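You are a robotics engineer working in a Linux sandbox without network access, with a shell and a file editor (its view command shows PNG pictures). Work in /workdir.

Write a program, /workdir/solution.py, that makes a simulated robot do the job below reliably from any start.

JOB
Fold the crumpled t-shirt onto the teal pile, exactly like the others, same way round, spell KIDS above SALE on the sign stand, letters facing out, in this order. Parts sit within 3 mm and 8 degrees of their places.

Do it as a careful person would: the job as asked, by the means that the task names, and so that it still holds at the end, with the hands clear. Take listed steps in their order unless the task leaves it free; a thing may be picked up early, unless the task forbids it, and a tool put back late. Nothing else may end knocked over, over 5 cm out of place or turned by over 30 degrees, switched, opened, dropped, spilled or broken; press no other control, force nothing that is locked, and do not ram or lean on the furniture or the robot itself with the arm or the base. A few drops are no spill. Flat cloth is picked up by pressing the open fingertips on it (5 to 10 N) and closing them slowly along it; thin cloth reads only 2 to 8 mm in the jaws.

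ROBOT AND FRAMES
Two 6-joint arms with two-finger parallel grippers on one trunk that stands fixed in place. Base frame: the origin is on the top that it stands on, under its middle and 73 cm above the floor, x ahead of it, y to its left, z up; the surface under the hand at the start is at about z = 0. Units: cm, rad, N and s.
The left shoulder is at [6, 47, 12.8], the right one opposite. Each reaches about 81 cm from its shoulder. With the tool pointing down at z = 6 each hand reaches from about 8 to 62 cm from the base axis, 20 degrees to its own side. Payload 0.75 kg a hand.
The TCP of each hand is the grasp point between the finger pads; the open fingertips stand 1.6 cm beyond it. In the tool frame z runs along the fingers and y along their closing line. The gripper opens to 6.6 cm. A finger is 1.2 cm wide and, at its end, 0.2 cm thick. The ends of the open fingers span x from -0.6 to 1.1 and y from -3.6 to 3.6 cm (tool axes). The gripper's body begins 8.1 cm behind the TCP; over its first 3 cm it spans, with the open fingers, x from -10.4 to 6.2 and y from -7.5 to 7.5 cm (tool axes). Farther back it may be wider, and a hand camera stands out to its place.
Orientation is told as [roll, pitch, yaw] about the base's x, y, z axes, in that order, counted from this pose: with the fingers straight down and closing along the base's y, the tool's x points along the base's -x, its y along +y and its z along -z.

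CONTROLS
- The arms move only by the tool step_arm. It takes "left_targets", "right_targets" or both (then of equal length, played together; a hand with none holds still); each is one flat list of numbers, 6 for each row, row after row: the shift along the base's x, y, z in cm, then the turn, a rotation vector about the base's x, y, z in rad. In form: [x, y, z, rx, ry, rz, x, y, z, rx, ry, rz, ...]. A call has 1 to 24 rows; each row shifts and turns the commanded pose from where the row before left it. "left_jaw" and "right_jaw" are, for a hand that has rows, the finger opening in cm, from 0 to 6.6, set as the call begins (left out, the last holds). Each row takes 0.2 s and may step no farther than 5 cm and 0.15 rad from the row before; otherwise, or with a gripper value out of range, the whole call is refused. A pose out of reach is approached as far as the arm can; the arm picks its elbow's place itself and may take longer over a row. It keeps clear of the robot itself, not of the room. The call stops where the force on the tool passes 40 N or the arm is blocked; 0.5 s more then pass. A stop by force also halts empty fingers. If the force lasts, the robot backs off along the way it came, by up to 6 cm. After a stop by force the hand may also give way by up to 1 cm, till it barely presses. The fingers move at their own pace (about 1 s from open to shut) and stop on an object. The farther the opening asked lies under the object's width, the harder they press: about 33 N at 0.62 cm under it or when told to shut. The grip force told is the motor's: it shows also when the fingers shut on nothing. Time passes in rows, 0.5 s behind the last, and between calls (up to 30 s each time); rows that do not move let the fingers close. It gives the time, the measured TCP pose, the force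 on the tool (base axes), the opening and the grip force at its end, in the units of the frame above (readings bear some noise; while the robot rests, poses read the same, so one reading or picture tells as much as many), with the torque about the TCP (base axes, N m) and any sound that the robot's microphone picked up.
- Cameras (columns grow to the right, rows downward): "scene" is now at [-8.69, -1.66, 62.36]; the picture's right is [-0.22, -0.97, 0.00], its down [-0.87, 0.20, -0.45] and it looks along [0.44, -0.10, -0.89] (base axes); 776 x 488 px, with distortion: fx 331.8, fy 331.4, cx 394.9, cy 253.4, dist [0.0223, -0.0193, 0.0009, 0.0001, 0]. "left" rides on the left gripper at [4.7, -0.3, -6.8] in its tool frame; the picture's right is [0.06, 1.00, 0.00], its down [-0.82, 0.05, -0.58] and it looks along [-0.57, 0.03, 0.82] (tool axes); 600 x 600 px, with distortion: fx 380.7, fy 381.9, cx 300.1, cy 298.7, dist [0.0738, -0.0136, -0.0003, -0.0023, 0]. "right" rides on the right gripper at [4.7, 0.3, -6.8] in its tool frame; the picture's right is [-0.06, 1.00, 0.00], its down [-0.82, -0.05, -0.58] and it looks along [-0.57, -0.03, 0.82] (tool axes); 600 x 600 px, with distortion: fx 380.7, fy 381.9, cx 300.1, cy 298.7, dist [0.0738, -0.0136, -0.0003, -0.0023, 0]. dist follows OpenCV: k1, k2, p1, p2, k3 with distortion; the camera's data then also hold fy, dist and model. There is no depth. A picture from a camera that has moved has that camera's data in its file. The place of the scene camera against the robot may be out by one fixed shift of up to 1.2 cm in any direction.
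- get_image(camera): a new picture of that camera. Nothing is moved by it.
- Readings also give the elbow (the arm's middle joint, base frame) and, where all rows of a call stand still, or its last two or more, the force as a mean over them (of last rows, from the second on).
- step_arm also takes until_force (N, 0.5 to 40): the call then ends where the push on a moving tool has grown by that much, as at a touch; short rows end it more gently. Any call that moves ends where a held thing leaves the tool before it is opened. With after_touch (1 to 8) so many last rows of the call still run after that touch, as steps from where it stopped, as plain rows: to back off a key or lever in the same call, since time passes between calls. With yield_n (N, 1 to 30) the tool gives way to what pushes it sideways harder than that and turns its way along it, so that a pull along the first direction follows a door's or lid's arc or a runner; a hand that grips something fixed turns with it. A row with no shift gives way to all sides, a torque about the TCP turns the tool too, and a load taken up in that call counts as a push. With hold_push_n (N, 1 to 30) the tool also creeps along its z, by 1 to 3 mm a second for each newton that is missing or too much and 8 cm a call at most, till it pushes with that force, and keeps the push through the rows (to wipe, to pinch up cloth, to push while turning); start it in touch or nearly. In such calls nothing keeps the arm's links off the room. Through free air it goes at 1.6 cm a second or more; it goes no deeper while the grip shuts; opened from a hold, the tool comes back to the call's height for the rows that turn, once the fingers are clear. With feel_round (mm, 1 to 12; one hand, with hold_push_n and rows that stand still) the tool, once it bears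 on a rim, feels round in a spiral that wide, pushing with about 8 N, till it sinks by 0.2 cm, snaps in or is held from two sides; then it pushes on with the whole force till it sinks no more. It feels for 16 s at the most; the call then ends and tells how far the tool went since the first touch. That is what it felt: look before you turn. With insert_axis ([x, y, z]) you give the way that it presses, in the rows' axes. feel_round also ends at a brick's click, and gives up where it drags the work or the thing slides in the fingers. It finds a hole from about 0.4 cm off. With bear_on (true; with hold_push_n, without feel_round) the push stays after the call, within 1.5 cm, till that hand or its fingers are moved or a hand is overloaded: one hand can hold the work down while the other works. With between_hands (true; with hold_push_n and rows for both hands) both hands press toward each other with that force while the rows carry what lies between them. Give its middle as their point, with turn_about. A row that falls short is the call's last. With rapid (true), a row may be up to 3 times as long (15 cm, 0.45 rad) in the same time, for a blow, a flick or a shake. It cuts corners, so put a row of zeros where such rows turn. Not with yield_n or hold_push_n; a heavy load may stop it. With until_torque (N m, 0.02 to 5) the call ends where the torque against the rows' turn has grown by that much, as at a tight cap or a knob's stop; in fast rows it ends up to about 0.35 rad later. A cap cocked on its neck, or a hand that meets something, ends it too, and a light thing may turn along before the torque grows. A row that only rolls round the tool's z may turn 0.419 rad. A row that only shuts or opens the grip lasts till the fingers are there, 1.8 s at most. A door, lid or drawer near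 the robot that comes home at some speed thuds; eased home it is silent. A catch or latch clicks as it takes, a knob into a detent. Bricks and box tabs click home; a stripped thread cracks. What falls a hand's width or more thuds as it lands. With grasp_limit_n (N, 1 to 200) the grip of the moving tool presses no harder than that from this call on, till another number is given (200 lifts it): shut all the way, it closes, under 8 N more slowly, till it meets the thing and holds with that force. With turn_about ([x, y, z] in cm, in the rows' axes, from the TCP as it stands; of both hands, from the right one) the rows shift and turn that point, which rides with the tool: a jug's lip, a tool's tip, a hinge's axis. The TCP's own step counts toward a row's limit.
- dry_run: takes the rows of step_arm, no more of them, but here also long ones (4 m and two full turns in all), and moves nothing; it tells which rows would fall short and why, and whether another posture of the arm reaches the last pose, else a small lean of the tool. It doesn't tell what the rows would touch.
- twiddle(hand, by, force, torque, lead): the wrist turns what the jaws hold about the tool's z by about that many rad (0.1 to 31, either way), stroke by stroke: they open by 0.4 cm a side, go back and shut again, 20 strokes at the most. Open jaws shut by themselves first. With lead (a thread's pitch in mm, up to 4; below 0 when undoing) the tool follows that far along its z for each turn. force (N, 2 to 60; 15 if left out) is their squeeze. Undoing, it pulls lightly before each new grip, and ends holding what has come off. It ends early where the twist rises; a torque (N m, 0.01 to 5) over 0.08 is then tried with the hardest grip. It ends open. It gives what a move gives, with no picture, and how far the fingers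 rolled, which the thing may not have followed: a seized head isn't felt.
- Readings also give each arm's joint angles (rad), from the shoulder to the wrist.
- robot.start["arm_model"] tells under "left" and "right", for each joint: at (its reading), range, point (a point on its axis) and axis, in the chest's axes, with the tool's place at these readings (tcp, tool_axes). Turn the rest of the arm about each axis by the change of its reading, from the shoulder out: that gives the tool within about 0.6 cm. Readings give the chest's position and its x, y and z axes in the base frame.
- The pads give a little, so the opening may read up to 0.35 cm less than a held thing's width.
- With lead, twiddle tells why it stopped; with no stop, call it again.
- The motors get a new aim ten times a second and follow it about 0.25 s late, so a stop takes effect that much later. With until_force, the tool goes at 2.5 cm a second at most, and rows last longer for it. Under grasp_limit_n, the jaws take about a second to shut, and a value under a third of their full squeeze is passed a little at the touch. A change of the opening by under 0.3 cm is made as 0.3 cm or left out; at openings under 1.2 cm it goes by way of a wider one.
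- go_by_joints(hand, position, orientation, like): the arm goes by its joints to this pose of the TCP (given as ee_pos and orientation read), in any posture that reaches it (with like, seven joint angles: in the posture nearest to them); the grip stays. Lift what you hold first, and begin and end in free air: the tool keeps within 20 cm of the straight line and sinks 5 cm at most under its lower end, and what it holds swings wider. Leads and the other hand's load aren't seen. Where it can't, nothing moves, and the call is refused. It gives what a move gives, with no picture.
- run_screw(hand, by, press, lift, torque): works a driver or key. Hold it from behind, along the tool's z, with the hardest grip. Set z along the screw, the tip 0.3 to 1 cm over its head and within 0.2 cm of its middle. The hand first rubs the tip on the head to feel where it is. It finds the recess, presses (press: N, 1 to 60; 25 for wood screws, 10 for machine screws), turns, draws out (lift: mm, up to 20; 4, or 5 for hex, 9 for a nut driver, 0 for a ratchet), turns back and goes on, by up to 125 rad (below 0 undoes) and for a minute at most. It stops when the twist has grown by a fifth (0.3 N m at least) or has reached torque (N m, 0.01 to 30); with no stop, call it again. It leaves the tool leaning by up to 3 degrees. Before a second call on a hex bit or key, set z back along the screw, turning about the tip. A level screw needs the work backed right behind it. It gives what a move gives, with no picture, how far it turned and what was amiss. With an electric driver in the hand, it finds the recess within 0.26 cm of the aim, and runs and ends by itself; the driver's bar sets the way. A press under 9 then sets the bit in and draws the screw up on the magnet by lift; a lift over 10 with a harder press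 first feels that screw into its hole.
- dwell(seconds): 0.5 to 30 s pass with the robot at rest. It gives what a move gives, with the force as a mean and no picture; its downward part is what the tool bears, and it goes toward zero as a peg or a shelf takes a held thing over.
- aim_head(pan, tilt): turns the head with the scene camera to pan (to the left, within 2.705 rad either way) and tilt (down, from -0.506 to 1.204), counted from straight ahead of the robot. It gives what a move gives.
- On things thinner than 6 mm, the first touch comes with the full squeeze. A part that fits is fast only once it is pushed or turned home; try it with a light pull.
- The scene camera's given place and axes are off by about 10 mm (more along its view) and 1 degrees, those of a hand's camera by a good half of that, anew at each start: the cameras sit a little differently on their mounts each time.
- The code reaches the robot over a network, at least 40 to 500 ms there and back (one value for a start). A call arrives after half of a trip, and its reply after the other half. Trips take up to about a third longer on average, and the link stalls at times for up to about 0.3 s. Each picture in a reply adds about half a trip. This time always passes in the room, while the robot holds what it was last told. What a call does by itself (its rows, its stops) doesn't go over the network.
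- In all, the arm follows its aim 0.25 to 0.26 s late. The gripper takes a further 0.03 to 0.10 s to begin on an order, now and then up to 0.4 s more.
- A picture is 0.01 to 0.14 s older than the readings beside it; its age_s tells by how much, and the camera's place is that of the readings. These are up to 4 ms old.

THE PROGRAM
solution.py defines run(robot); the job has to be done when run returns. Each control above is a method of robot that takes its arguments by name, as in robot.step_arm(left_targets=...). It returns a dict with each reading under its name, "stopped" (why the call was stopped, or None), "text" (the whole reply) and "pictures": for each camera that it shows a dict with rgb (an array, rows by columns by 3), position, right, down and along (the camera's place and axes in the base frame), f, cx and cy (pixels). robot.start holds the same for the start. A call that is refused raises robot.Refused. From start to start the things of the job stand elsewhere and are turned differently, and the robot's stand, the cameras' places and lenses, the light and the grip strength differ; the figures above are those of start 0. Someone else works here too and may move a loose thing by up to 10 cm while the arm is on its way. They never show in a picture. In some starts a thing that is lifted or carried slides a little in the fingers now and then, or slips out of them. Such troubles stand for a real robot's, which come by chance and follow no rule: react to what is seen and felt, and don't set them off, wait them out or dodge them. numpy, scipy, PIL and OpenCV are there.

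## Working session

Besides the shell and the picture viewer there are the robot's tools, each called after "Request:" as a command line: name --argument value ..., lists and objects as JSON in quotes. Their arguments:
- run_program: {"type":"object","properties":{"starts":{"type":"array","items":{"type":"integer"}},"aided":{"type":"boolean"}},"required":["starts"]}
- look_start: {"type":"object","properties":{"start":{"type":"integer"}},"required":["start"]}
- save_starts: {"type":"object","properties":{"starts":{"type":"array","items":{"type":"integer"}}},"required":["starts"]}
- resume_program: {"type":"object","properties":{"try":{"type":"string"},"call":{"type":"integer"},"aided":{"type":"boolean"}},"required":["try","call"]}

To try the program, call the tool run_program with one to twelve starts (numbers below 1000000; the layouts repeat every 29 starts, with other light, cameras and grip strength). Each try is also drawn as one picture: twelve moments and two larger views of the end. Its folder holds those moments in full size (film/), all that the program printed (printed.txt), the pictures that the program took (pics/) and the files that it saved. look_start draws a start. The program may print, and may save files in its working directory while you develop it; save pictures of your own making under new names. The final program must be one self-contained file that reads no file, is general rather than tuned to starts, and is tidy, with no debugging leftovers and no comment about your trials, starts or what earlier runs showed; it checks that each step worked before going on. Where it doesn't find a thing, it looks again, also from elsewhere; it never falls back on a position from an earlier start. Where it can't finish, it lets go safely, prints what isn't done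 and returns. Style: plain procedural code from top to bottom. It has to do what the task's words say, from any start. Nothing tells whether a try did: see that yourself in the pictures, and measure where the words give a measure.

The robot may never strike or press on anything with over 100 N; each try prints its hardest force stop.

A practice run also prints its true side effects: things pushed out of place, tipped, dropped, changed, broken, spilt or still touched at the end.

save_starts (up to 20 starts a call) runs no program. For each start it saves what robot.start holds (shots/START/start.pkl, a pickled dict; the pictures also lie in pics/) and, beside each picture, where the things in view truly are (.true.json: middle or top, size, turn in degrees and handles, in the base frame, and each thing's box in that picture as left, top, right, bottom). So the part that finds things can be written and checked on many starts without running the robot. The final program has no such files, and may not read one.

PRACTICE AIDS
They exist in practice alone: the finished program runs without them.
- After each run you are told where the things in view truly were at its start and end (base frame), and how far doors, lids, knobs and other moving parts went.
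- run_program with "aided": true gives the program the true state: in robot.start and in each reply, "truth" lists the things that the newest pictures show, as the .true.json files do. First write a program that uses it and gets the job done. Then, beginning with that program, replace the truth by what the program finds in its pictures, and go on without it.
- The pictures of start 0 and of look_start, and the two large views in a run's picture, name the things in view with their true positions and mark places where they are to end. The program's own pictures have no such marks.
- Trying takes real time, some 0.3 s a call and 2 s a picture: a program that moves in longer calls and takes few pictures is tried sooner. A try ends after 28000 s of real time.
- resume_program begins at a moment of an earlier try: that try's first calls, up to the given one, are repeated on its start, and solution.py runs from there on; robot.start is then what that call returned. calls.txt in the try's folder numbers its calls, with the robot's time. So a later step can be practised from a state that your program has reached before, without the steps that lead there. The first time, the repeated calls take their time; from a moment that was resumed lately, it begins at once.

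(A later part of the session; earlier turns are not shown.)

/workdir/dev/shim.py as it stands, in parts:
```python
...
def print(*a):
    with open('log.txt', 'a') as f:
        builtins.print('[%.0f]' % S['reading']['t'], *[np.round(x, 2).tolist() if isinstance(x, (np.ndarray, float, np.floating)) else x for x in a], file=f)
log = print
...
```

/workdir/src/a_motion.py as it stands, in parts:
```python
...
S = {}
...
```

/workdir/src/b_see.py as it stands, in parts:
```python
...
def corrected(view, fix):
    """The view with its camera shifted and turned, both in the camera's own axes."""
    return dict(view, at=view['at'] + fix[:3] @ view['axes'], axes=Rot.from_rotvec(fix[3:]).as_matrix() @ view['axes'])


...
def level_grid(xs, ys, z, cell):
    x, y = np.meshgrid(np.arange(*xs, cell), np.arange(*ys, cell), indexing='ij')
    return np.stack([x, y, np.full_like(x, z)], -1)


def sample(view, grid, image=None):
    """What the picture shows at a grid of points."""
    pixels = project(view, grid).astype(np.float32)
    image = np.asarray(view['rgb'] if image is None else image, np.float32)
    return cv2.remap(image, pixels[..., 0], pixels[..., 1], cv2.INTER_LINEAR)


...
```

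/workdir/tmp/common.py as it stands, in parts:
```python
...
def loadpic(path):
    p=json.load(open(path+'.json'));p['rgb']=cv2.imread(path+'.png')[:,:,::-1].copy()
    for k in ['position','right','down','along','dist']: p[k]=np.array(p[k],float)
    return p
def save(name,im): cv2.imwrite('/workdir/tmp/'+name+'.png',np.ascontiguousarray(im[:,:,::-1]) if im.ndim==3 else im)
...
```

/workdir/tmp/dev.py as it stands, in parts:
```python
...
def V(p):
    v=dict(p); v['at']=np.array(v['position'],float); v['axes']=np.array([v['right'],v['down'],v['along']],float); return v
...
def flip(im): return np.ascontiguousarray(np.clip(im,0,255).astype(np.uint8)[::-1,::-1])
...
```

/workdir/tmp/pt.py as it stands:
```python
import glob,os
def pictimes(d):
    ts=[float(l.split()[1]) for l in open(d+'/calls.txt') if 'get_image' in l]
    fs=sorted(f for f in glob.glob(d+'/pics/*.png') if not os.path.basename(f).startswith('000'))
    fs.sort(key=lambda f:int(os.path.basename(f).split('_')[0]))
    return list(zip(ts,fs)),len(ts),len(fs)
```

Request:
run_program --starts '[107,104,101,205,201,203,110,111,202,208,200,206]'

```text
start 107: the program ran to its end; ended at 420 s after 287 calls; force stops 0; side effects: none; picture: runs/070_start107/film.png
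truly, at the start (base frame, cm): teal t-shirt middle [27.8, -4.9, 3.0], its own corners (two of the hem, then the upper outer ends) [[27.0, 2.2, 0.2], [27.6, -3.3, 0.1], [17.6, -8.5, 0.1], [35.3, 1.1, 0.1]], the middle of its top edge [25.1, -13.6, 0.4], 20% lying open; sign stand middle [32.5, 26.5, 2.7], turned -90.0 degrees; letter block middle [34.9, -35.4, 2.0], turned -87.0 degrees; letter block middle [28.1, -40.6, 2.0], turned -87.0 degrees; letter block middle [34.9, -45.8, 2.0], turned -99.0 degrees; letter block middle [28.1, -30.2, 2.0], turned -83.0 degrees; letter block middle [20.2, -36.5, 1.5], turned 123.0 degrees; letter block middle [34.9, -40.6, 2.0], turned -83.0 degrees; letter block middle [28.1, -35.4, 2.0], turned -99.0 degrees; letter block middle [34.9, -30.2, 2.0], turned -99.0 degrees; letter tray middle [31.5, -38.0, 0.6], turned -90.0 degrees; orange shorts middle [51.7, -42.9, 3.6], its own corners (two of the hem, then the upper outer ends) [[56.5, -46.9, 0.5], [54.5, -35.9, 0.5], [56.8, -34.2, 3.0], [60.8, -47.2, 0.9]], the middle of its top edge [52.5, -34.4, 4.9], 19% lying open; sorting tub middle [51.5, -42.0, 3.0], turned -90.0 degrees; sorting tub middle [55.4, 37.7, 3.0], turned -89.0 degrees
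truly, at the end (base frame, cm): teal t-shirt middle [28.5, 47.8, 5.7], its own corners (two of the hem, then the upper outer ends) [[33.2, 48.6, 5.0], [34.4, 43.0, 5.7], [31.2, 39.0, 4.3], [27.1, 53.7, 5.0]], the middle of its top edge [40.3, 50.0, 4.3], 30% lying open; sign stand middle [9.2, 27.1, 2.7], turned -93.0 degrees; letter block middle [34.9, -35.4, 2.0], turned -87.0 degrees; letter block middle [28.1, -40.6, 2.0], turned -87.0 degrees; letter block middle [34.9, -45.8, 2.0], turned -99.0 degrees; letter block middle [28.1, -30.2, 2.0], turned -83.0 degrees; letter block middle [20.2, -36.5, 1.5], turned 123.0 degrees; letter block middle [34.9, -40.6, 2.0], turned -83.0 degrees; letter block middle [28.1, -35.4, 2.0], turned -99.0 degrees; letter block middle [34.9, -30.2, 2.0], turned -99.0 degrees; folded teal t-shirt middle [29.1, 47.7, 3.1], turned -91.0 degrees; folded teal t-shirt middle [29.4, 46.7, 1.0], turned -92.0 degrees; letter tray middle [31.5, -38.0, 0.6], turned -90.0 degrees; orange shorts middle [51.7, -42.9, 3.6], its own corners (two of the hem, then the upper outer ends) [[56.5, -46.9, 0.5], [54.5, -35.9, 0.5], [56.8, -34.2, 3.0], [60.8, -47.2, 0.9]], the middle of its top edge [52.5, -34.4, 4.9], 19% lying open; sorting tub middle [51.5, -42.0, 3.0], turned -90.0 degrees; sorting tub middle [55.4, 37.7, 3.0], turned -89.0 degrees

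start 104: the program ran to its end; ended at 394 s after 272 calls; force stops 0; side effects: none; picture: runs/070_start104/film.png
truly, at the start (base frame, cm): teal t-shirt middle [30.2, 1.9, 3.0], its own corners (two of the hem, then the upper outer ends) [[31.0, -5.2, 0.2], [30.4, 0.3, 0.1], [40.4, 5.5, 0.1], [22.7, -4.1, 0.1]], the middle of its top edge [32.9, 10.6, 0.4], 20% lying open; sign stand middle [37.5, 31.5, 2.7], turned -90.0 degrees; letter block middle [39.9, -30.4, 2.0], turned -87.0 degrees; letter block middle [35.7, -34.1, 2.0], turned 2.0 degrees; letter block middle [39.9, -40.8, 2.0], turned -99.0 degrees; letter block middle [33.1, -25.2, 2.0], turned -83.0 degrees; letter block middle [33.1, -40.8, 2.0], turned -83.0 degrees; letter block middle [39.9, -35.6, 2.0], turned -83.0 degrees; letter block middle [33.1, -30.4, 2.0], turned -99.0 degrees; letter block middle [39.9, -25.2, 2.0], turned -99.0 degrees; letter tray middle [36.5, -33.0, 0.6], turned -90.0 degrees; orange shorts middle [56.7, -37.9, 3.6], its own corners (two of the hem, then the upper outer ends) [[61.5, -41.9, 0.5], [59.5, -30.9, 0.5], [61.8, -29.2, 3.0], [65.8, -42.2, 0.9]], the middle of its top edge [57.5, -29.4, 4.9], 19% lying open; sorting tub middle [56.5, -37.0, 3.0], turned -90.0 degrees
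truly, at the end (base frame, cm): teal t-shirt middle [33.1, 52.3, 5.6], its own corners (two of the hem, then the upper outer ends) [[38.5, 51.2, 5.0], [39.4, 48.5, 5.1], [33.2, 44.4, 6.3], [32.9, 51.5, 4.7]], the middle of its top edge [45.1, 52.2, 3.9], 29% lying open; sign stand middle [9.1, 26.8, 2.7], turned -91.0 degrees; letter block middle [39.9, -30.4, 2.0], turned -87.0 degrees; letter block middle [35.7, -34.1, 2.0], turned 2.0 degrees; letter block middle [39.9, -40.8, 2.0], turned -99.0 degrees; letter block middle [33.1, -25.2, 2.0], turned -83.0 degrees; letter block middle [33.1, -40.8, 2.0], turned -83.0 degrees; letter block middle [39.9, -35.6, 2.0], turned -83.0 degrees; letter block middle [33.1, -30.4, 2.0], turned -99.0 degrees; letter block middle [39.9, -25.2, 2.0], turned -99.0 degrees; folded teal t-shirt middle [33.4, 52.4, 3.1], turned -100.0 degrees; folded teal t-shirt middle [33.2, 51.0, 1.0], turned -96.0 degrees; letter tray middle [36.5, -33.0, 0.6], turned -90.0 degrees; orange shorts middle [56.7, -37.9, 3.6], its own corners (two of the hem, then the upper outer ends) [[61.5, -41.9, 0.5], [59.5, -30.9, 0.5], [61.8, -29.2, 3.0], [65.8, -42.2, 0.9]], the middle of its top edge [57.5, -29.4, 4.9], 19% lying open

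start 101: the program ran to its end; ended at 451 s after 282 calls; force stops 0; side effects: none; picture: runs/070_start101/film.png
truly, at the start (base frame, cm): teal t-shirt middle [30.2, 1.9, 3.0], its own corners (two of the hem, then the upper outer ends) [[31.0, -5.2, 0.2], [30.4, 0.3, 0.1], [40.4, 5.5, 0.1], [22.7, -4.1, 0.1]], the middle of its top edge [32.9, 10.6, 0.4], 20% lying open; sign stand middle [33.4, 31.4, 2.7], turned -91.0 degrees; letter block middle [39.9, -30.4, 2.0], turned -87.0 degrees; letter block middle [35.4, -36.5, 2.0], turned -107.0 degrees; letter block middle [39.9, -40.8, 2.0], turned -99.0 degrees; letter block middle [33.1, -25.2, 2.0], turned -83.0 degrees; letter block middle [33.1, -40.8, 2.0], turned -83.0 degrees; letter block middle [39.9, -35.6, 2.0], turned -83.0 degrees; letter block middle [36.0, -31.4, 2.0], turned -85.0 degrees; letter block middle [39.9, -25.2, 2.0], turned -99.0 degrees; letter tray middle [36.5, -33.0, 0.6], turned -90.0 degrees; orange shorts middle [56.7, -37.9, 3.6], its own corners (two of the hem, then the upper outer ends) [[61.5, -41.9, 0.5], [59.5, -30.9, 0.5], [61.8, -29.2, 3.0], [65.8, -42.2, 0.9]], the middle of its top edge [57.5, -29.4, 4.9], 19% lying open; sorting tub middle [56.5, -37.0, 3.0], turned -90.0 degrees
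truly, at the end (base frame, cm): teal t-shirt middle [26.6, 14.1, 1.7], its own corners (two of the hem, then the upper outer ends) [[40.4, -0.6, 0.2], [27.5, 4.9, 1.5], [18.3, 33.7, 1.1], [37.8, 7.2, 0.1]], the middle of its top edge [20.5, 19.1, 0.1], 33% lying open; sign stand middle [8.6, 27.1, 2.7], turned -91.0 degrees; letter block middle [39.9, -30.4, 2.0], turned -87.0 degrees; letter block middle [35.4, -36.5, 2.0], turned -107.0 degrees; letter block middle [39.9, -40.8, 2.0], turned -99.0 degrees; letter block middle [33.6, -24.9, 2.0], turned -93.0 degrees; letter block middle [33.1, -40.8, 2.0], turned -83.0 degrees; letter block middle [39.9, -35.6, 2.0], turned -83.0 degrees; letter block middle [36.0, -31.4, 2.0], turned -85.0 degrees; letter block middle [39.9, -25.2, 2.0], turned -99.0 degrees; folded teal t-shirt middle [32.3, 51.3, 3.1], turned -89.0 degrees; folded teal t-shirt middle [32.5, 50.9, 1.0], turned -90.0 degrees; letter tray middle [36.5, -33.0, 0.6], turned -90.0 degrees; orange shorts middle [56.7, -37.9, 3.6], its own corners (two of the hem, then the upper outer ends) [[61.5, -41.9, 0.5], [59.5, -30.9, 0.5], [61.8, -29.2, 3.0], [65.8, -42.2, 0.9]], the middle of its top edge [57.5, -29.4, 4.9], 19% lying open; sorting tub middle [56.5, -37.0, 3.0], turned -90.0 degrees

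start 205: the program ran to its end; ended at 395 s after 211 calls; force stops 0; side effects: none; picture: runs/070_start205/film.png
truly, at the start (base frame, cm): teal t-shirt middle [32.8, -4.9, 3.0], its own corners (two of the hem, then the upper outer ends) [[32.0, 2.2, 0.2], [32.6, -3.3, 0.1], [22.6, -8.5, 0.1], [40.3, 1.1, 0.1]], the middle of its top edge [30.1, -13.6, 0.4], 20% lying open; sign stand middle [36.2, 26.0, 2.7], turned -88.0 degrees; letter block middle [38.3, -35.1, 2.0], turned -72.0 degrees; letter block middle [33.1, -40.6, 2.0], turned -87.0 degrees; letter block middle [39.9, -45.8, 2.0], turned -99.0 degrees; letter block middle [33.1, -30.2, 2.0], turned -83.0 degrees; letter block middle [25.9, -41.1, 1.5], turned -35.0 degrees; letter block middle [37.7, -39.8, 2.0], turned 96.0 degrees; letter block middle [33.1, -35.4, 2.0], turned -99.0 degrees; letter block middle [39.9, -30.2, 2.0], turned -99.0 degrees; letter tray middle [36.5, -38.0, 0.6], turned -90.0 degrees; orange shorts middle [56.7, -42.9, 3.6], its own corners (two of the hem, then the upper outer ends) [[61.5, -46.9, 0.5], [59.5, -35.9, 0.5], [61.8, -34.2, 3.0], [65.8, -47.2, 0.9]], the middle of its top edge [57.5, -34.4, 4.9], 19% lying open; sorting tub middle [56.5, -42.0, 3.0], turned -90.0 degrees
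truly, at the end (base frame, cm): teal t-shirt middle [30.0, 46.8, 5.7], its own corners (two of the hem, then the upper outer ends) [[37.1, 50.7, 6.1], [35.0, 47.2, 5.3], [32.2, 40.7, 5.1], [28.5, 52.2, 6.0]], the middle of its top edge [41.8, 49.3, 4.2], 28% lying open; sign stand middle [9.0, 26.4, 2.7], turned -90.0 degrees; letter block middle [38.3, -35.1, 2.0], turned -72.0 degrees; letter block middle [33.1, -40.6, 2.0], turned -87.0 degrees; letter block middle [39.9, -45.8, 2.0], turned -99.0 degrees; letter block middle [33.1, -30.2, 2.0], turned -83.0 degrees; letter block middle [25.9, -41.1, 1.5], turned -35.0 degrees; letter block middle [37.7, -39.8, 2.0], turned 96.0 degrees; letter block middle [33.1, -35.4, 2.0], turned -99.0 degrees; letter block middle [39.9, -30.2, 2.0], turned -99.0 degrees; folded teal t-shirt middle [30.6, 46.0, 3.1], turned -87.0 degrees; folded teal t-shirt middle [31.3, 45.8, 1.0], turned -87.0 degrees; letter tray middle [36.5, -38.0, 0.6], turned -90.0 degrees; orange shorts middle [56.7, -42.9, 3.6], its own corners (two of the hem, then the upper outer ends) [[61.5, -46.9, 0.5], [59.5, -35.9, 0.5], [61.8, -34.2, 3.0], [65.8, -47.2, 0.9]], the middle of its top edge [57.5, -34.4, 4.9], 19% lying open; sorting tub middle [56.5, -42.0, 3.0], turned -90.0 degrees

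start 201: the program ran to its end; ended at 451 s after 271 calls; force stops 0; side effects: sale tee is still touched; picture: runs/070_start201/film.png
truly, at the start (base frame, cm): teal t-shirt middle [30.2, 1.9, 3.0], its own corners (two of the hem, then the upper outer ends) [[31.0, -5.2, 0.2], [30.4, 0.3, 0.1], [40.4, 5.5, 0.1], [22.7, -4.1, 0.1]], the middle of its top edge [32.9, 10.6, 0.4], 20% lying open; sign stand middle [35.5, 27.9, 2.7], turned 146.0 degrees; letter block middle [39.4, -29.9, 2.0], turned -85.0 degrees; letter block middle [32.8, -35.3, 2.0], turned -85.0 degrees; letter block middle [39.7, -40.3, 2.0], turned -97.0 degrees; letter block middle [32.5, -24.9, 2.0], turned -81.0 degrees; letter block middle [32.9, -40.5, 2.0], turned -81.0 degrees; letter block middle [39.6, -35.1, 2.0], turned -81.0 degrees; letter block middle [32.6, -30.1, 2.0], turned -97.0 degrees; letter block middle [39.3, -24.7, 2.0], turned -97.0 degrees; letter tray middle [36.1, -32.6, 0.6], turned -88.0 degrees; orange shorts middle [56.7, -37.9, 3.6], its own corners (two of the hem, then the upper outer ends) [[61.5, -41.9, 0.5], [59.5, -30.9, 0.5], [61.8, -29.2, 3.0], [65.8, -42.2, 0.9]], the middle of its top edge [57.5, -29.4, 4.9], 19% lying open; sorting tub middle [56.5, -37.0, 3.0], turned -90.0 degrees
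truly, at the end (base frame, cm): teal t-shirt middle [37.3, 3.2, 1.1], its own corners (two of the hem, then the upper outer ends) [[57.0, 5.7, 1.9], [57.0, -0.6, 2.1], [30.4, 3.8, 4.0], [31.0, 4.4, 1.9]], the middle of its top edge [17.9, 3.7, 0.2], 45% lying open; sign stand middle [8.6, 27.1, 2.7], turned -99.0 degrees; letter block middle [32.8, -35.3, 2.0], turned -85.0 degrees; letter block middle [32.9, -40.5, 2.0], turned -81.0 degrees; letter block middle [39.3, -24.7, 2.0], turned -97.0 degrees; letter tray middle [36.1, -32.6, 0.6], turned -88.0 degrees; folded teal t-shirt middle [32.5, 51.5, 1.0], turned -89.0 degrees; folded teal t-shirt middle [32.1, 51.8, 3.1], turned -88.0 degrees

start 203: the program ran to its end; ended at 450 s after 304 calls; force stops 0; side effects: none; picture: runs/070_start203/film.png
truly, at the start (base frame, cm): teal t-shirt middle [30.2, 1.9, 3.0], its own corners (two of the hem, then the upper outer ends) [[31.0, -5.2, 0.2], [30.4, 0.3, 0.1], [40.4, 5.5, 0.1], [22.7, -4.1, 0.1]], the middle of its top edge [32.9, 10.6, 0.4], 20% lying open; sign stand middle [34.4, 29.4, 2.7], turned 163.0 degrees; letter block middle [39.9, -30.4, 2.0], turned -87.0 degrees; letter block middle [33.1, -35.6, 2.0], turned -87.0 degrees; letter block middle [39.9, -40.8, 2.0], turned -99.0 degrees; letter block middle [33.1, -25.2, 2.0], turned -83.0 degrees; letter block middle [27.0, -39.8, 1.5], turned -26.0 degrees; letter block middle [39.3, -36.9, 2.0], turned -88.0 degrees; letter block middle [33.1, -30.4, 2.0], turned -99.0 degrees; letter block middle [39.9, -25.2, 2.0], turned -99.0 degrees; letter tray middle [36.5, -33.0, 0.6], turned -90.0 degrees; orange shorts middle [56.7, -37.9, 3.6], its own corners (two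 of the hem, then the upper outer ends) [[61.5, -41.9, 0.5], [59.5, -30.9, 0.5], [61.8, -29.2, 3.0], [65.8, -42.2, 0.9]], the middle of its top edge [57.5, -29.4, 4.9], 19% lying open; sorting tub middle [56.5, -37.0, 3.0], turned -90.0 degrees
truly, at the end (base frame, cm): teal t-shirt middle [31.4, 50.9, 5.6], its own corners (two of the hem, then the upper outer ends) [[38.1, 54.1, 5.9], [36.3, 47.8, 5.5], [33.9, 41.1, 6.4], [33.8, 50.2, 4.6]], the middle of its top edge [43.3, 53.0, 4.2], 31% lying open; sign stand middle [9.5, 27.0, 2.7], turned -91.0 degrees; letter block middle [39.9, -30.4, 2.0], turned -87.0 degrees; letter block middle [33.1, -35.6, 2.0], turned -87.0 degrees; letter block middle [39.9, -40.8, 2.0], turned -99.0 degrees; letter block middle [33.1, -25.2, 2.0], turned -83.0 degrees; letter block middle [27.0, -39.8, 1.5], turned -26.0 degrees; letter block middle [39.3, -36.9, 2.0], turned -88.0 degrees; letter block middle [33.1, -30.4, 2.0], turned -99.0 degrees; letter block middle [39.9, -25.2, 2.0], turned -99.0 degrees; folded teal t-shirt middle [32.0, 50.9, 3.1], turned -91.0 degrees; folded teal t-shirt middle [32.5, 50.3, 1.0], turned -88.0 degrees; letter tray middle [36.5, -33.0, 0.6], turned -90.0 degrees; orange shorts middle [56.7, -37.9, 3.6], its own corners (two of the hem, then the upper outer ends) [[61.5, -41.9, 0.5], [59.5, -30.9, 0.5], [61.8, -29.2, 3.0], [65.8, -42.2, 0.9]], the middle of its top edge [57.5, -29.4, 4.9], 19% lying open

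start 110: the program ran to its end; ended at 451 s after 246 calls; force stops 0; side effects: sale tee is still touched; picture: runs/070_start110/film.png
truly, at the start (base frame, cm): teal t-shirt middle [30.2, 1.9, 3.0], its own corners (two of the hem, then the upper outer ends) [[31.0, -5.2, 0.2], [30.4, 0.3, 0.1], [40.4, 5.5, 0.1], [22.7, -4.1, 0.1]], the middle of its top edge [32.9, 10.6, 0.4], 20% lying open; sign stand middle [32.2, 29.9, 2.7], turned -16.0 degrees; letter block middle [39.9, -30.4, 2.0], turned -87.0 degrees; letter block middle [33.1, -35.6, 2.0], turned -87.0 degrees; letter block middle [39.9, -40.8, 2.0], turned -99.0 degrees; letter block middle [33.1, -25.2, 2.0], turned -83.0 degrees; letter block middle [26.2, -34.0, 1.5], turned -130.0 degrees; letter block middle [39.9, -35.6, 2.0], turned -83.0 degrees; letter block middle [33.1, -30.4, 2.0], turned -99.0 degrees; letter block middle [39.9, -25.2, 2.0], turned -99.0 degrees; letter tray middle [36.5, -33.0, 0.6], turned -90.0 degrees; orange shorts middle [56.7, -37.9, 3.6], its own corners (two of the hem, then the upper outer ends) [[61.5, -41.9, 0.5], [59.5, -30.9, 0.5], [61.8, -29.2, 3.0], [65.8, -42.2, 0.9]], the middle of its top edge [57.5, -29.4, 4.9], 19% lying open; sorting tub middle [56.5, -37.0, 3.0], turned -90.0 degrees
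truly, at the end (base frame, cm): teal t-shirt middle [41.1, 2.3, 25.9], its own corners (two of the hem, then the upper outer ends) [[40.6, 17.1, 39.4], [45.5, 8.2, 28.7], [40.9, -13.0, 40.0], [39.4, 13.4, 5.2]], the middle of its top edge [37.8, 5.8, 26.2], 19% lying open; sign stand middle [9.3, 27.0, 2.7], turned -89.0 degrees; letter block middle [39.9, -30.4, 2.0], turned -87.0 degrees; letter block middle [33.1, -35.6, 2.0], turned -87.0 degrees; letter block middle [39.9, -40.8, 2.0], turned -99.0 degrees; letter block middle [33.1, -25.2, 2.0], turned -83.0 degrees; letter block middle [26.2, -34.0, 1.5], turned -130.0 degrees; letter block middle [39.9, -35.6, 2.0], turned -83.0 degrees; letter block middle [33.1, -30.4, 2.0], turned -99.0 degrees; letter block middle [39.9, -25.2, 2.0], turned -99.0 degrees; letter tray middle [36.5, -33.0, 0.6], turned -90.0 degrees

start 111: the program ran to its end; ended at 366 s after 237 calls; force stops 0; side effects: sale tee is still touched; picture: runs/070_start111/film.png
truly, at the start (base frame, cm): teal t-shirt middle [32.8, -9.9, 3.0], its own corners (two of the hem, then the upper outer ends) [[32.0, -2.8, 0.2], [32.6, -8.3, 0.1], [22.6, -13.5, 0.1], [40.3, -3.9, 0.1]], the middle of its top edge [30.1, -18.6, 0.4], 20% lying open; sign stand middle [35.5, 20.9, 2.7], turned -5.0 degrees; letter block middle [39.1, -38.9, 2.0], turned -85.0 degrees; letter block middle [32.4, -44.3, 2.0], turned -85.0 degrees; letter block middle [39.4, -49.3, 2.0], turned -97.0 degrees; letter block middle [32.1, -33.9, 2.0], turned -81.0 degrees; letter block middle [32.6, -49.5, 2.0], turned -81.0 degrees; letter block middle [39.2, -44.1, 2.0], turned -81.0 degrees; letter block middle [34.4, -38.5, 2.0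], turned 129.0 degrees; letter block middle [38.9, -33.7, 2.0], turned -97.0 degrees; folded teal t-shirt middle [32.5, 41.0, 3.1], turned -82.0 degrees; folded teal t-shirt middle [33.0, 41.1, 1.0], turned -84.0 degrees; sorting tub middle [62.4, 32.4, 3.0], turned -92.0 degrees; letter tray middle [35.7, -41.6, 0.6], turned -88.0 degrees; orange shorts middle [56.7, -47.9, 3.6], its own corners (two of the hem, then the upper outer ends) [[61.5, -51.9, 0.5], [59.5, -40.9, 0.5], [61.8, -39.2, 3.0], [65.8, -52.2, 0.9]], the middle of its top edge [57.5, -39.4, 4.9], 19% lying open
truly, at the end (base frame, cm): teal t-shirt middle [27.6, 39.8, 5.7], its own corners (two of the hem, then the upper outer ends) [[32.4, 40.8, 5.5], [33.0, 38.4, 5.2], [33.6, 34.4, 5.6], [26.7, 45.1, 5.1]], the middle of its top edge [38.1, 44.6, 4.3], 28% lying open; sign stand middle [8.2, 26.4, 2.7], turned -84.0 degrees; letter block middle [39.1, -38.9, 2.0], turned -85.0 degrees; letter block middle [32.4, -44.3, 2.0], turned -85.0 degrees; letter block middle [39.4, -49.3, 2.0], turned -97.0 degrees; letter block middle [32.1, -33.9, 2.0], turned -81.0 degrees; letter block middle [32.6, -49.5, 2.0], turned -81.0 degrees; letter block middle [39.2, -44.1, 2.0], turned -81.0 degrees; letter block middle [34.4, -38.5, 2.0], turned 129.0 degrees; letter block middle [38.9, -33.7, 2.0], turned -97.0 degrees; folded teal t-shirt middle [29.0, 40.3, 3.1], turned -74.0 degrees; folded teal t-shirt middle [29.9, 40.3, 1.0], turned -75.0 degrees; letter tray middle [35.7, -41.6, 0.6], turned -88.0 degrees; orange shorts middle [56.7, -47.9, 3.6], its own corners (two of the hem, then the upper outer ends) [[61.5, -51.9, 0.5], [59.5, -40.9, 0.5], [61.8, -39.2, 3.0], [65.8, -52.2, 0.9]], the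 middle of its top edge [57.5, -39.4, 4.9], 19% lying open; sorting tub middle [56.5, -47.0, 3.0], turned -90.0 degrees

start 202: the program ran to its end; ended at 453 s after 276 calls; force stops 2, the hardest at 40 N; side effects: sale tee is still touched; picture: runs/070_start202/film.png
truly, at the start (base frame, cm): teal t-shirt middle [30.2, -8.1, 3.0], its own corners (two of the hem, then the upper outer ends) [[31.0, -15.2, 0.2], [30.4, -9.7, 0.1], [40.4, -4.5, 0.1], [22.7, -14.1, 0.1]], the middle of its top edge [32.9, 0.6, 0.4], 20% lying open; sign stand middle [33.4, 18.8, 2.7], turned -150.0 degrees; letter block middle [37.6, -39.9, 2.0], turned 37.0 degrees; letter block middle [35.9, -44.8, 2.0], turned 63.0 degrees; letter block middle [39.9, -50.8, 2.0], turned -99.0 degrees; letter block middle [33.1, -35.2, 2.0], turned -83.0 degrees; letter block middle [24.8, -49.8, 1.5], turned -142.0 degrees; letter block middle [39.9, -45.6, 2.0], turned -83.0 degrees; letter block middle [33.1, -40.4, 2.0], turned -99.0 degrees; letter block middle [39.9, -35.2, 2.0], turned -99.0 degrees; folded teal t-shirt middle [33.2, 40.6, 3.1], turned -92.0 degrees; folded teal t-shirt middle [33.4, 39.9, 1.0], turned -93.0 degrees; sorting tub middle [60.1, 34.8, 3.0], turned -94.0 degrees; letter tray middle [36.5, -43.0, 0.6], turned -90.0 degrees; orange shorts middle [56.7, -47.9, 3.6], its own corners (two of the hem, then the upper outer ends) [[61.5, -51.9, 0.5], [59.5, -40.9, 0.5], [61.8, -39.2, 3.0], [65.8, -52.2, 0.9]], the middle of its top edge [57.5, -39.4, 4.9], 19% lying open; sorting tub middle [56.5, -47.0, 3.0], turned -90.0 degrees
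truly, at the end (base frame, cm): teal t-shirt middle [47.5, -5.2, 2.0], its own corners (two of the hem, then the upper outer ends) [[54.0, -4.7, 1.2], [51.9, -8.1, 1.6], [51.1, -9.0, 2.2], [49.6, -0.4, 1.3]], the middle of its top edge [53.9, -5.1, 5.2], 22% lying open; sign stand middle [9.5, 26.5, 2.7], turned -93.0 degrees; letter block middle [37.6, -39.9, 2.0], turned 37.0 degrees; letter block middle [35.9, -44.8, 2.0], turned 63.0 degrees; letter block middle [39.9, -50.8, 2.0], turned -99.0 degrees; letter block middle [33.1, -35.2, 2.0], turned -83.0 degrees; letter block middle [24.8, -49.8, 1.5], turned -142.0 degrees; letter block middle [39.9, -45.6, 2.0], turned -83.0 degrees; letter block middle [33.1, -40.4, 2.0], turned -99.0 degrees; letter block middle [39.9, -35.2, 2.0], turned -99.0 degrees; sorting tub middle [60.1, 34.8, 3.0], turned -94.0 degrees; sorting tub middle [56.5, -47.0, 3.0], turned -90.0 degrees; orange shorts middle [56.7, -47.9, 3.6], its own corners (two of the hem, then the upper outer ends) [[61.5, -51.9, 0.5], [59.5, -40.9, 0.5], [61.8, -39.2, 3.0], [65.8, -52.2, 0.9]], the middle of its top edge [57.5, -39.4, 4.9], 19% lying open; letter tray middle [36.5, -43.0, 0.6], turned -90.0 degrees; folded teal t-shirt middle [33.4, 39.9, 1.0], turned -93.0 degrees; folded teal t-shirt middle [33.2, 40.6, 3.1], turned -92.0 degrees

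start 208: the program ran to its end; ended at 451 s after 271 calls; force stops 0; side effects: none; picture: runs/070_start208/film.png
truly, at the start (base frame, cm): teal t-shirt middle [30.2, 1.9, 3.0], its own corners (two of the hem, then the upper outer ends) [[31.0, -5.2, 0.2], [30.4, 0.3, 0.1], [40.4, 5.5, 0.1], [22.7, -4.1, 0.1]], the middle of its top edge [32.9, 10.6, 0.4], 20% lying open; sign stand middle [37.5, 30.7, 2.7], turned -96.0 degrees; letter block middle [39.9, -30.4, 2.0], turned -87.0 degrees; letter block middle [31.5, -35.2, 2.0], turned 96.0 degrees; letter block middle [39.9, -40.8, 2.0], turned -99.0 degrees; letter block middle [33.1, -25.2, 2.0], turned -83.0 degrees; letter block middle [33.1, -40.8, 2.0], turned -83.0 degrees; letter block middle [39.9, -35.6, 2.0], turned -83.0 degrees; letter block middle [33.1, -30.4, 2.0], turned -99.0 degrees; letter block middle [39.9, -25.2, 2.0], turned -99.0 degrees; letter tray middle [36.5, -33.0, 0.6], turned -90.0 degrees; orange shorts middle [56.7, -37.9, 3.6], its own corners (two of the hem, then the upper outer ends) [[61.5, -41.9, 0.5], [59.5, -30.9, 0.5], [61.8, -29.2, 3.0], [65.8, -42.2, 0.9]], the middle of its top edge [57.5, -29.4, 4.9], 19% lying open; sorting tub middle [56.5, -37.0, 3.0], turned -90.0 degrees
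truly, at the end (base frame, cm): teal t-shirt middle [38.4, 3.1, 0.9], its own corners (two of the hem, then the upper outer ends) [[58.6, 6.9, 2.5], [59.3, 0.0, 1.6], [32.1, -12.9, 0.1], [30.6, 19.0, 0.1]], the middle of its top edge [18.6, 2.5, 0.3], 69% lying open; sign stand middle [8.8, 27.3, 2.7], turned -85.0 degrees; letter block middle [39.9, -30.4, 2.0], turned -87.0 degrees; letter block middle [31.5, -35.2, 2.0], turned 96.0 degrees; letter block middle [39.9, -40.8, 2.0], turned -99.0 degrees; letter block middle [33.1, -25.2, 2.0], turned -83.0 degrees; letter block middle [33.1, -40.8, 2.0], turned -83.0 degrees; letter block middle [39.9, -35.6, 2.0], turned -83.0 degrees; letter block middle [33.1, -30.4, 2.0], turned -99.0 degrees; letter block middle [39.9, -25.2, 2.0], turned -99.0 degrees; folded teal t-shirt middle [32.4, 51.9, 3.1], turned -88.0 degrees; folded teal t-shirt middle [32.8, 51.5, 1.0], turned -89.0 degrees; letter tray middle [36.5, -33.0, 0.6], turned -90.0 degrees; orange shorts middle [56.7, -37.9, 3.6], its own corners (two of the hem, then the upper outer ends) [[61.5, -41.9, 0.5], [59.5, -30.9, 0.5], [61.8, -29.2, 3.0], [65.8, -42.2, 0.9]], the middle of its top edge [57.5, -29.4, 4.9], 19% lying open

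start 200: the program ran to its end; ended at 451 s after 274 calls; force stops 0; side effects: sale tee is still touched; picture: runs/070_start200/film.png
truly, at the start (base frame, cm): teal t-shirt middle [32.8, -9.9, 3.0], its own corners (two of the hem, then the upper outer ends) [[32.0, -2.8, 0.2], [32.6, -8.3, 0.1], [22.6, -13.5, 0.1], [40.3, -3.9, 0.1]], the middle of its top edge [30.1, -18.6, 0.4], 20% lying open; sign stand middle [33.2, 17.3, 2.7], turned -117.0 degrees; letter block middle [39.9, -40.4, 2.0], turned -87.0 degrees; letter block middle [31.8, -46.5, 2.0], turned -101.0 degrees; letter block middle [39.9, -50.8, 2.0], turned -99.0 degrees; letter block middle [33.1, -35.2, 2.0], turned -83.0 degrees; letter block middle [25.7, -51.0, 1.5], turned -146.0 degrees; letter block middle [39.9, -45.6, 2.0], turned -83.0 degrees; letter block middle [32.1, -41.3, 2.0], turned 122.0 degrees; letter block middle [39.9, -35.2, 2.0], turned -99.0 degrees; folded teal t-shirt middle [31.2, 39.7, 3.1], turned -93.0 degrees; folded teal t-shirt middle [31.4, 38.9, 1.0], turned -95.0 degrees; sorting tub middle [60.8, 36.2, 3.0], turned -84.0 degrees; letter tray middle [36.5, -43.0, 0.6], turned -90.0 degrees; orange shorts middle [56.7, -47.9, 3.6], its own corners (two of the hem, then the upper outer ends) [[61.5, -51.9, 0.5], [59.5, -40.9, 0.5], [61.8, -39.2, 3.0], [65.8, -52.2, 0.9]], the middle of its top edge [57.5, -39.4, 4.9], 19% lying open; sorting tub middle [56.5, -47.0, 3.0], turned -90.0 degrees
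truly, at the end (base frame, cm): teal t-shirt middle [28.9, -6.9, 0.8], its own corners (two of the hem, then the upper outer ends) [[50.7, 7.5, 1.1], [47.4, -22.9, 0.2], [21.5, -24.6, 4.5], [19.0, 15.8, 1.7]], the middle of its top edge [27.9, -7.7, 1.1], 70% lying open; sign stand middle [9.5, 26.6, 2.7], turned -96.0 degrees; letter block middle [39.9, -40.4, 2.0], turned -87.0 degrees; letter block middle [39.9, -50.8, 2.0], turned -99.0 degrees; letter block middle [33.1, -35.2, 2.0], turned -83.0 degrees; letter block middle [25.7, -51.0, 1.5], turned -146.0 degrees; letter block middle [39.9, -45.6, 2.0], turned -83.0 degrees; letter block middle [32.1, -41.3, 2.0], turned 122.0 degrees; letter block middle [39.9, -35.2, 2.0], turned -99.0 degrees; folded teal t-shirt middle [31.4, 38.9, 1.0], turned -95.0 degrees; letter tray middle [36.5, -43.0, 0.6], turned -90.0 degrees; folded teal t-shirt middle [31.2, 39.7, 3.1], turned -93.0 degrees; sorting tub middle [56.5, -47.0, 3.0], turned -90.0 degrees; orange shorts middle [56.7, -47.9, 3.6], its own corners (two of the hem, then the upper outer ends) [[61.5, -51.9, 0.5], [59.5, -40.9, 0.5], [61.8, -39.2, 3.0], [65.8, -52.2, 0.9]], the middle of its top edge [57.5, -39.4, 4.9], 19% lying open

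start 206: the program ran to its end; ended at 451 s after 301 calls; force stops 0; side effects: none; picture: runs/070_start206/film.png
truly, at the start (base frame, cm): teal t-shirt middle [32.8, -4.9, 3.0], its own corners (two of the hem, then the upper outer ends) [[32.0, 2.2, 0.2], [32.6, -3.3, 0.1], [22.6, -8.5, 0.1], [40.3, 1.1, 0.1]], the middle of its top edge [30.1, -13.6, 0.4], 20% lying open; sign stand middle [36.2, 25.8, 2.7], turned -87.0 degrees; letter block middle [39.9, -35.4, 2.0], turned -87.0 degrees; letter block middle [33.1, -40.6, 2.0], turned -87.0 degrees; letter block middle [39.9, -45.8, 2.0], turned -99.0 degrees; letter block middle [33.1, -30.2, 2.0], turned -83.0 degrees; letter block middle [27.8, -43.1, 1.5], turned -61.0 degrees; letter block middle [39.9, -40.6, 2.0], turned -83.0 degrees; letter block middle [33.1, -35.4, 2.0], turned -99.0 degrees; letter block middle [39.9, -30.2, 2.0], turned -99.0 degrees; folded teal t-shirt middle [31.9, 46.6, 3.1], turned -88.0 degrees; folded teal t-shirt middle [32.3, 46.3, 1.0], turned -89.0 degrees; letter tray middle [36.5, -38.0, 0.6], turned -90.0 degrees; sorting tub middle [56.5, 42.0, 3.0], turned -90.0 degrees; orange shorts middle [56.7, -42.9, 3.6], its own corners (two of the hem, then the upper outer ends) [[61.5, -46.9, 0.5], [59.5, -35.9, 0.5], [61.8, -34.2, 3.0], [65.8, -47.2, 0.9]], the middle of its top edge [57.5, -34.4, 4.9], 19% lying open; sorting tub middle [56.5, -42.0, 3.0], turned -90.0 degrees
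truly, at the end (base frame, cm): teal t-shirt middle [29.4, 47.8, 5.1], its own corners (two of the hem, then the upper outer ends) [[36.1, 52.6, 5.3], [34.4, 42.4, 5.5], [26.8, 38.1, 0.1], [28.8, 53.8, 5.0]], the middle of its top edge [41.9, 44.9, 4.2], 32% lying open; sign stand middle [10.4, 25.4, 2.7], turned -90.0 degrees; letter block middle [39.9, -35.4, 2.0], turned -87.0 degrees; letter block middle [33.1, -40.6, 2.0], turned -87.0 degrees; letter block middle [39.9, -45.8, 2.0], turned -99.0 degrees; letter block middle [33.1, -30.2, 2.0], turned -83.0 degrees; letter block middle [27.8, -43.1, 1.5], turned -61.0 degrees; letter block middle [39.9, -40.6, 2.0], turned -83.0 degrees; letter block middle [33.1, -35.4, 2.0], turned -99.0 degrees; letter block middle [39.9, -30.2, 2.0], turned -99.0 degrees; folded teal t-shirt middle [31.0, 50.1, 3.1], turned -93.0 degrees; folded teal t-shirt middle [31.8, 49.2, 1.0], turned -90.0 degrees; sorting tub middle [56.5, 42.0, 3.0], turned -90.0 degrees; letter tray middle [36.5, -38.0, 0.6], turned -90.0 degrees; orange shorts middle [56.7, -42.9, 3.6], its own corners (two of the hem, then the upper outer ends) [[61.5, -46.9, 0.5], [59.5, -35.9, 0.5], [61.8, -34.2, 3.0], [65.8, -47.2, 0.9]], the middle of its top edge [57.5, -34.4, 4.9], 19% lying open
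```

```bash
cd /workdir/runs; for s in 107 104 205 203 111 206; do echo == $s; grep -v -E "\] (down|nip|over|leg|sag|laid (left|right)|stand|grip|area|hem|STOP|TRUE)" 070_start$s/log.txt | cut -c1-150 | tail -n +2 | tail -22; done
```

```text
== 107
[105] laid 36.21 False
[128] laid 43.35 True
[153] laid 42.7 False
[209] laid 40.65 False
[231] laid 38.95 True
[256] pose [14.95, -3.16, 0.0, 0.04] length 43.31 body 15.69 sleeves 21.37 19.17 tips [-43.16, 4.58] [-43.45, -5.38]
[278] excess left -0.75
[296] excess right -0.87
[303] strip [16.2, -3.04, 0.0, 0.03] 41.55 [7.4, 7.6, 7.7, 7.9, 8.1, 8.2, 8.1, 8.1, 8.1, 7.2, 7.3, 7.7, 7.7, 8.0, 8.1, 8.5, 8.6, 8.5]
[319] drift -0.54
[334] bundle [51.98, -1.89, 0.0, 0.0] [22.34, 18.05] 1.0 0.8 [2.11, 0.52] 0.05
[334] sun 12.66 0.34
[349] pile [25.53, 17.94, 0.0, -0.13] goal [27.2, 17.98, 0.0, 0.0]
[364] pile [25.83, -1.8, 0.0, -0.05] goal [26.31, -2.02, 0.0, 0.06]
[380] shown [3.01, 0.55] 0.02
[381] shown [1.56, -0.01] -0.03
[389] shown [0.01, 0.03] 0.04
[404] pile [29.88, 16.34, 0.0, -0.1] home [29.84, 47.16, 0.0, 0.01]
[420] pile [29.95, 48.44, 0.0, -0.03] home [29.84, 47.16, 0.0, 0.01]
[420] shown [-0.75, 0.66] 0.05
[420] LETTER K
[420] LATE
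== 104
[107] laid 29.36 True
[133] laid 30.99 False
[154] laid 27.92 False
[180] laid 37.92 False
[206] laid 42.17 True
[230] pose [15.56, 1.48, 0.0, 0.03] length 42.88 body 14.73 sleeves 21.83 17.22 tips [-42.67, 4.23] [-43.08, -5.47]
[252] excess left 0.22
[269] excess right -1.59
[276] strip [17.01, 1.53, 0.0, 0.04] 40.93 [8.0, 8.4, 8.9, 9.1, 9.4, 9.4, 9.4, 9.3, 8.4, 6.3, 6.4, 6.6, 6.6, 6.9, 7.1, 8.0, 8.1, 7.9]
[292] drift -0.31
[308] bundle [52.0, 3.49, 0.0, -0.0] [21.37, 18.23] 0.99 0.74 [2.66, -0.05] 0.12
[308] sun 11.6 -0.49
[323] pile [25.75, 23.67, 0.0, -0.1] goal [27.2, 23.52, 0.0, 0.0]
[338] pile [26.15, 3.62, 0.0, -0.03] goal [26.82, 3.52, 0.0, 0.06]
[353] shown [2.84, 0.33] -0.02
[354] shown [1.9, 0.06] 0.0
[362] shown [-0.19, 0.11] -0.01
[377] pile [30.79, 16.43, 0.0, -0.19] home [33.3, 51.95, 0.0, -0.08]
[394] pile [35.16, 53.28, 0.0, -0.25] home [33.3, 51.95, 0.0, -0.08]
[394] shown [-1.35, 1.13] 0.04
[394] LETTER K
[394] LATE
== 205
[143] laid 43.28 True
[177] pose [15.07, -1.63, 0.0, -0.0] length 43.43 body 15.73 sleeves 19.42 19.59 tips [-43.3, 5.38] [-43.57, -4.57]
[206] excess left -0.82
[230] excess right 0.56
[232] excess right 0.36
[243] strip [16.3, -1.04, 0.0, -0.02] 41.71 [6.6, 7.2, 7.3, 7.6, 7.9, 8.0, 8.0, 8.4, 8.4, 7.9, 8.6, 8.8, 8.9, 9.1, 9.3, 9.3, 8.9, 8.9]
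[262] drift -0.73
[281] bundle [51.85, -2.05, 0.0, 0.01] [22.11, 18.24] 1.0 0.44 [2.7, 1.03] 0.06
[281] sun 11.95 0.82
[301] pile [28.11, 17.65, 0.0, -0.07] goal [27.2, 17.62, 0.0, 0.0]
[321] pile [28.04, -2.07, 0.0, 0.01] goal [26.3, -2.38, 0.0, 0.07]
[340] shown [2.72, -0.1] -0.11
[342] shown [1.78, -0.24] -0.01
[353] shown [0.18, 0.37] 0.06
[372] pile [30.46, 16.75, 0.0, -0.06] home [32.83, 46.04, 0.0, 0.03]
[392] pile [31.4, 46.8, 0.0, 0.0] home [32.83, 46.04, 0.0, 0.03]
[392] shown [-0.54, 1.66] 0.13
[392] LETTER K
[392] LATE
== 203
[154] laid 38.8 True
[178] laid 43.03 False
[232] laid 40.97 False
[255] laid 43.0 True
[282] pose [14.95, 1.61, 0.0, 0.03] length 43.41 body 15.14 sleeves 22.54 18.72 tips [-43.32, 4.83] [-43.5, -5.63]
[305] excess left -0.98
[323] excess right -0.01
[330] strip [16.44, 1.83, 0.0, 0.03] 41.42 [6.8, 7.2, 7.5, 7.7, 8.1, 8.7, 8.7, 9.0, 8.7, 8.0, 8.3, 8.1, 8.1, 8.2, 8.3, 8.3, 8.3, 8.3]
[347] drift -0.42
[363] bundle [52.22, 3.53, 0.0, 0.04] [22.58, 18.58] 0.98 0.52 [2.47, 0.55] 0.05
[363] sun 12.42 0.37
[378] pile [26.36, 22.51, 0.0, -0.1] goal [27.2, 22.55, 0.0, 0.0]
[394] pile [27.4, 2.55, 0.0, 0.02] goal [26.45, 2.55, 0.0, 0.1]
[410] shown [2.81, 0.72] -0.04
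[411] shown [1.7, 0.07] 0.01
[419] shown [-0.14, 0.32] 0.05
[434] pile [31.0, 16.94, 0.0, -0.15] home [34.14, 50.53, 0.0, 0.05]
[450] pile [32.59, 51.14, 0.0, -0.07] home [34.14, 50.53, 0.0, 0.05]
[450] shown [-0.77, 1.09] 0.07
[450] LETTER K
[450] LATE
== 111
[121] laid 37.12 True
[151] pose [15.34, -4.92, 0.0, 0.01] length 43.22 body 15.14 sleeves 19.46 19.54 tips [-43.29, 4.94] [-43.16, -5.46]
[176] excess left -0.76
[200] excess right 0.13
[209] strip [16.84, -4.8, 0.0, 0.01] 41.22 [7.0, 7.7, 7.7, 7.8, 8.0, 8.2, 8.2, 8.3, 8.3, 7.5, 8.1, 8.4, 9.0, 9.0, 9.1, 8.9, 8.9, 8.5]
[225] drift -0.59
[242] bundle [51.9, -4.03, 0.0, -0.01] [22.68, 18.79] 0.97 0.2 [1.39, 0.55] -0.04
[242] sun 13.55 0.69
[259] pile [31.75, 16.15, 0.0, 0.06] goal [27.06, 16.1, 0.0, 0.0]
[275] pile [27.81, 28.34, 0.0, 0.16] goal [26.2, 28.1, 0.0, 0.0]
[290] pile [27.49, 15.78, 0.0, 0.05] goal [27.06, 16.1, 0.0, 0.0]
[306] pile [28.53, -3.8, 0.0, 0.11] goal [26.06, -3.9, 0.0, 0.05]
[322] shown [3.91, 0.26] 0.06
[324] shown [1.71, -0.14] -0.01
[333] shown [-0.05, -0.4] 0.0
[349] pile [31.26, 17.36, 0.0, -0.1] home [32.63, 41.12, 0.0, 0.14]
[365] pile [29.37, 41.53, 0.0, 0.26] home [32.63, 41.12, 0.0, 0.14]
[365] shown [-0.85, -0.72] -0.1
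[365] LETTER K
[365] LATE
== 206
[212] pose [14.67, -4.77, 0.0, 0.04] length 43.79 body 15.78 sleeves 21.27 17.3 tips [-43.63, 4.75] [-43.95, -5.45]
[235] excess left 1.51
[236] excess left 0.07
[254] excess right -0.94
[263] strip [15.81, -4.64, 0.0, 0.04] 42.15 [8.7, 8.8, 8.7, 8.5, 9.0, 9.1, 9.2, 9.3, 9.4, 7.1, 7.2, 7.2, 7.9, 8.5, 9.2, 9.4, 9.6, 9.6]
[280] drift 0.0
[296] bundle [53.18, -3.2, 0.0, 0.09] [23.11, 20.43] 0.98 1.27 [1.82, -0.24] 0.01
[296] sun 13.34 -0.27
[312] pile [27.16, 15.82, 0.0, -0.07] goal [27.2, 14.4, 0.0, 0.0]
[327] pile [29.22, -4.42, 0.0, 0.13] goal [27.23, -5.6, 0.0, 0.15]
[343] shown [3.37, 0.52] 0.05
[344] shown [1.6, 0.29] 0.03
[352] shown [-0.39, 0.41] -0.0
[367] pile [32.08, 17.94, 0.0, -0.18] home [33.92, 47.88, 0.0, -0.02]
[384] pile [33.91, 51.44, 0.0, -0.0] home [33.92, 47.88, 0.0, -0.02]
[399] pile [32.41, 35.34, 0.0, -0.18] home [33.92, 47.88, 0.0, -0.02]
[414] pile [32.84, 51.46, 0.0, -0.02] home [33.92, 47.88, 0.0, -0.02]
[429] pile [31.82, 34.82, 0.0, -0.21] home [33.92, 47.88, 0.0, -0.02]
[444] pile [33.53, 50.28, 0.0, -0.19] home [33.92, 47.88, 0.0, -0.02]
[444] shown False False
[444] the shirt does not lie square on the pile
[451] LATE
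```

```bash
cd /workdir/runs; python - <<'E'
import re,numpy as np
for s in (107,104,205,203,111,206):
    print('==',s)
    for l in open(f'070_start{s}/log.txt'):
        if 'TRUE teal' in l: print(l[:330].strip())
        last=l if 'TRUE folded' in l else None
E
for s in 101 201 110 202 208 200; do echo == $s; grep -v -E "\] (down|nip|over|leg|sag|laid (left|right)|stand|grip|hem|STOP|TRUE|excess|area|drift)" 070_start$s/log.txt | cut -c1-130 | tail -n +2 | awk '/laid/{printf "%s %.0f%s ", $1,$3,substr($4,1,1); next} {print}'; done; cat 070_start202/stops.txt | cut -c1-200 | head -8
```

```text
== 107
== 104
== 205
== 203
== 111
== 206
== 101
[120] 35T [145] 37F [169] 36F [195] pose [15.93, 4.01, 0.0, -0.04] length 42.62 body 15.08 sleeves 18.57 18.78 tips [-42.66, 3.97] [-42.54, -6.26]
[265] 36F [291] 26T [318] 37F [343] 31F [368] 28T [396] 31F [422] 37F [422] the hem does not come to lie open
[450] LATE
== 201
[120] 35T [145] 26F [175] 31T [200] 37F [230] 36T [260] 41F [260] the hem does not come to lie open
[331] 42F [360] 43T [386] pose [15.09, 3.15, 0.0, -0.03] length 43.26 body 15.7 sleeves 18.74 19.03 tips [-43.24, 5.78] [-43.28, -4.67]
[439] strip [16.58, 3.4, 0.0, -0.03] 41.29 [7.6, 7.9, 8.3, 8.3, 8.3, 9.2, 9.6, 9.6, 8.5, 7.5, 7.6, 7.7, 7.8, 7.9, 8.1, 8.0, 7.9, 8
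[451] LATE
== 110
[172] 36T [199] 36F [226] 36F [254] 38T [283] pose [16.18, 0.25, 0.0, 0.04] length 42.16 body 15.33 sleeves 21.74 18.56 tips [-42.29, 4.49] [-42.02, -5.75]
[344] strip [17.58, 1.07, 0.0, 0.01] 40.24 [7.1, 7.8, 8.0, 8.2, 8.4, 8.8, 8.8, 8.7, 8.4, 8.2, 8.7, 8.8, 8.8, 9.1, 9.2, 9.2, 9.1, 8
[381] bundle [53.63, 1.11, 0.0, 0.0] [22.18, 19.07] 1.0 1.97 [1.97, 0.55] -0.02
[381] sun 12.72 0.62
[381] the fold is not neat
[451] LATE
== 202
[201] the cloth cannot be picked up
[296] 45F [340] 43T [369] pose [14.83, -5.7, 0.0, 0.03] length 43.49 body 15.61 sleeves 20.06 17.69 tips [-43.57, 4.29] [-43.39, -6.13]
[427] strip [15.29, -5.48, 0.0, 0.0] 42.54 [7.5, 7.7, 8.0, 8.2, 8.4, 8.4, 8.7, 8.7, 8.4, 7.5, 8.0, 8.3, 8.3, 8.3, 8.3, 8.1, 8.4, 8
[452] LATE
== 208
[119] 34T [144] 35F [169] 30F [200] pose [15.94, 1.11, 0.0, 0.04] length 42.35 body 15.25 sleeves 20.33 20.28 tips [-42.46, 4.09] [-42.22, -5.87]
[274] 34F [300] 33T [325] 33F [387] 45F [412] 43T [438] pose [15.93, 2.39, 0.0, 0.01] length 42.36 body 15.08 sleeves 19.45 19.82 tips [-42.37, 4.67] [-42.35, -5.86]
[450] LATE
== 200
[126] 40F [151] 45T [182] pose [14.83, -3.11, 0.0, -0.02] length 43.63 body 15.95 sleeves 19.19 20.11 tips [-43.54, 5.86] [-43.71, -4.59]
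[235] strip [16.18, -2.78, 0.0, -0.05] 41.8 [8.1, 8.5, 8.7, 8.9, 9.1, 9.2, 9.2, 9.3, 9.1, 7.7, 8.3, 8.4, 8.7, 8.5, 8.5, 8.4, 8.7, 
[270] bundle [52.27, -5.18, 0.0, -0.1] [22.49, 21.62] 0.96 3.05 [2.0, 1.29] 0.12
[270] sun 12.81 0.86
[270] the fold is not neat
[341] 42T [366] 40F [425] 40F [450] 38T [451] LATE
t: 113.8
left_ee_pos: [29.42, -22.7, 5.7]
left_orientation: [-0.103, -0.885, -1.123]
left_wrist_force: [0.8, -0.1, -0.1]
left_ft_torque: [0.14, 0.11, 0.0]
left_width: 5.5
left_finger_force: 0.2
left_joint angles: [1.244, 1.005, 0.0, 0.75, 0.017, 0.496, 0.061]
```

```bash
cd /workdir/tmp; cat > f3.py <<'E'
from dev import *
from pt import pictimes
from PIL import Image
cols=[]
for s,tb,tp in ((107,334,389),(104,308,362),(205,281,353),(203,363,419),(111,242,333),(206,296,352)):
    d=f'/workdir/runs/070_start{s}'; S.update(pickle.load(open(d+'/S.pkl','rb')))
    sc=[p for p in pictimes(d)[0] if 'scene' in p[1]]
    g=lambda t: corrected(V(loadpic(min(sc,key=lambda p:abs(p[0]-t))[1][:-4])),S['fix']['scene'])
    a=flip(sample(g(tb),level_grid((37,68),(S['lane']-13,S['lane']+15),2,.12)))[:256,:230]
    b=flip(sample(g(tp),level_grid((11,42),(S['lane']-13,S['lane']+15),5.5,.12)))[:256,:230]
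    c=flip(sample(g(tp+31 if s!=205 else 392),level_grid((16,47),S['lane']+np.array([36,64]),5.5,.12)))[:256,:230]
    im=np.vstack([a,b,c]); im=(255*(im/255.)**.8).astype(np.uint8); cv2.putText(im,str(s),(3,18),0,.6,(255,255,0),2); cols.append(im)
Image.fromarray(np.hstack(cols)).save('m.png')
E
python f3.py
```

```text
(no output)
```

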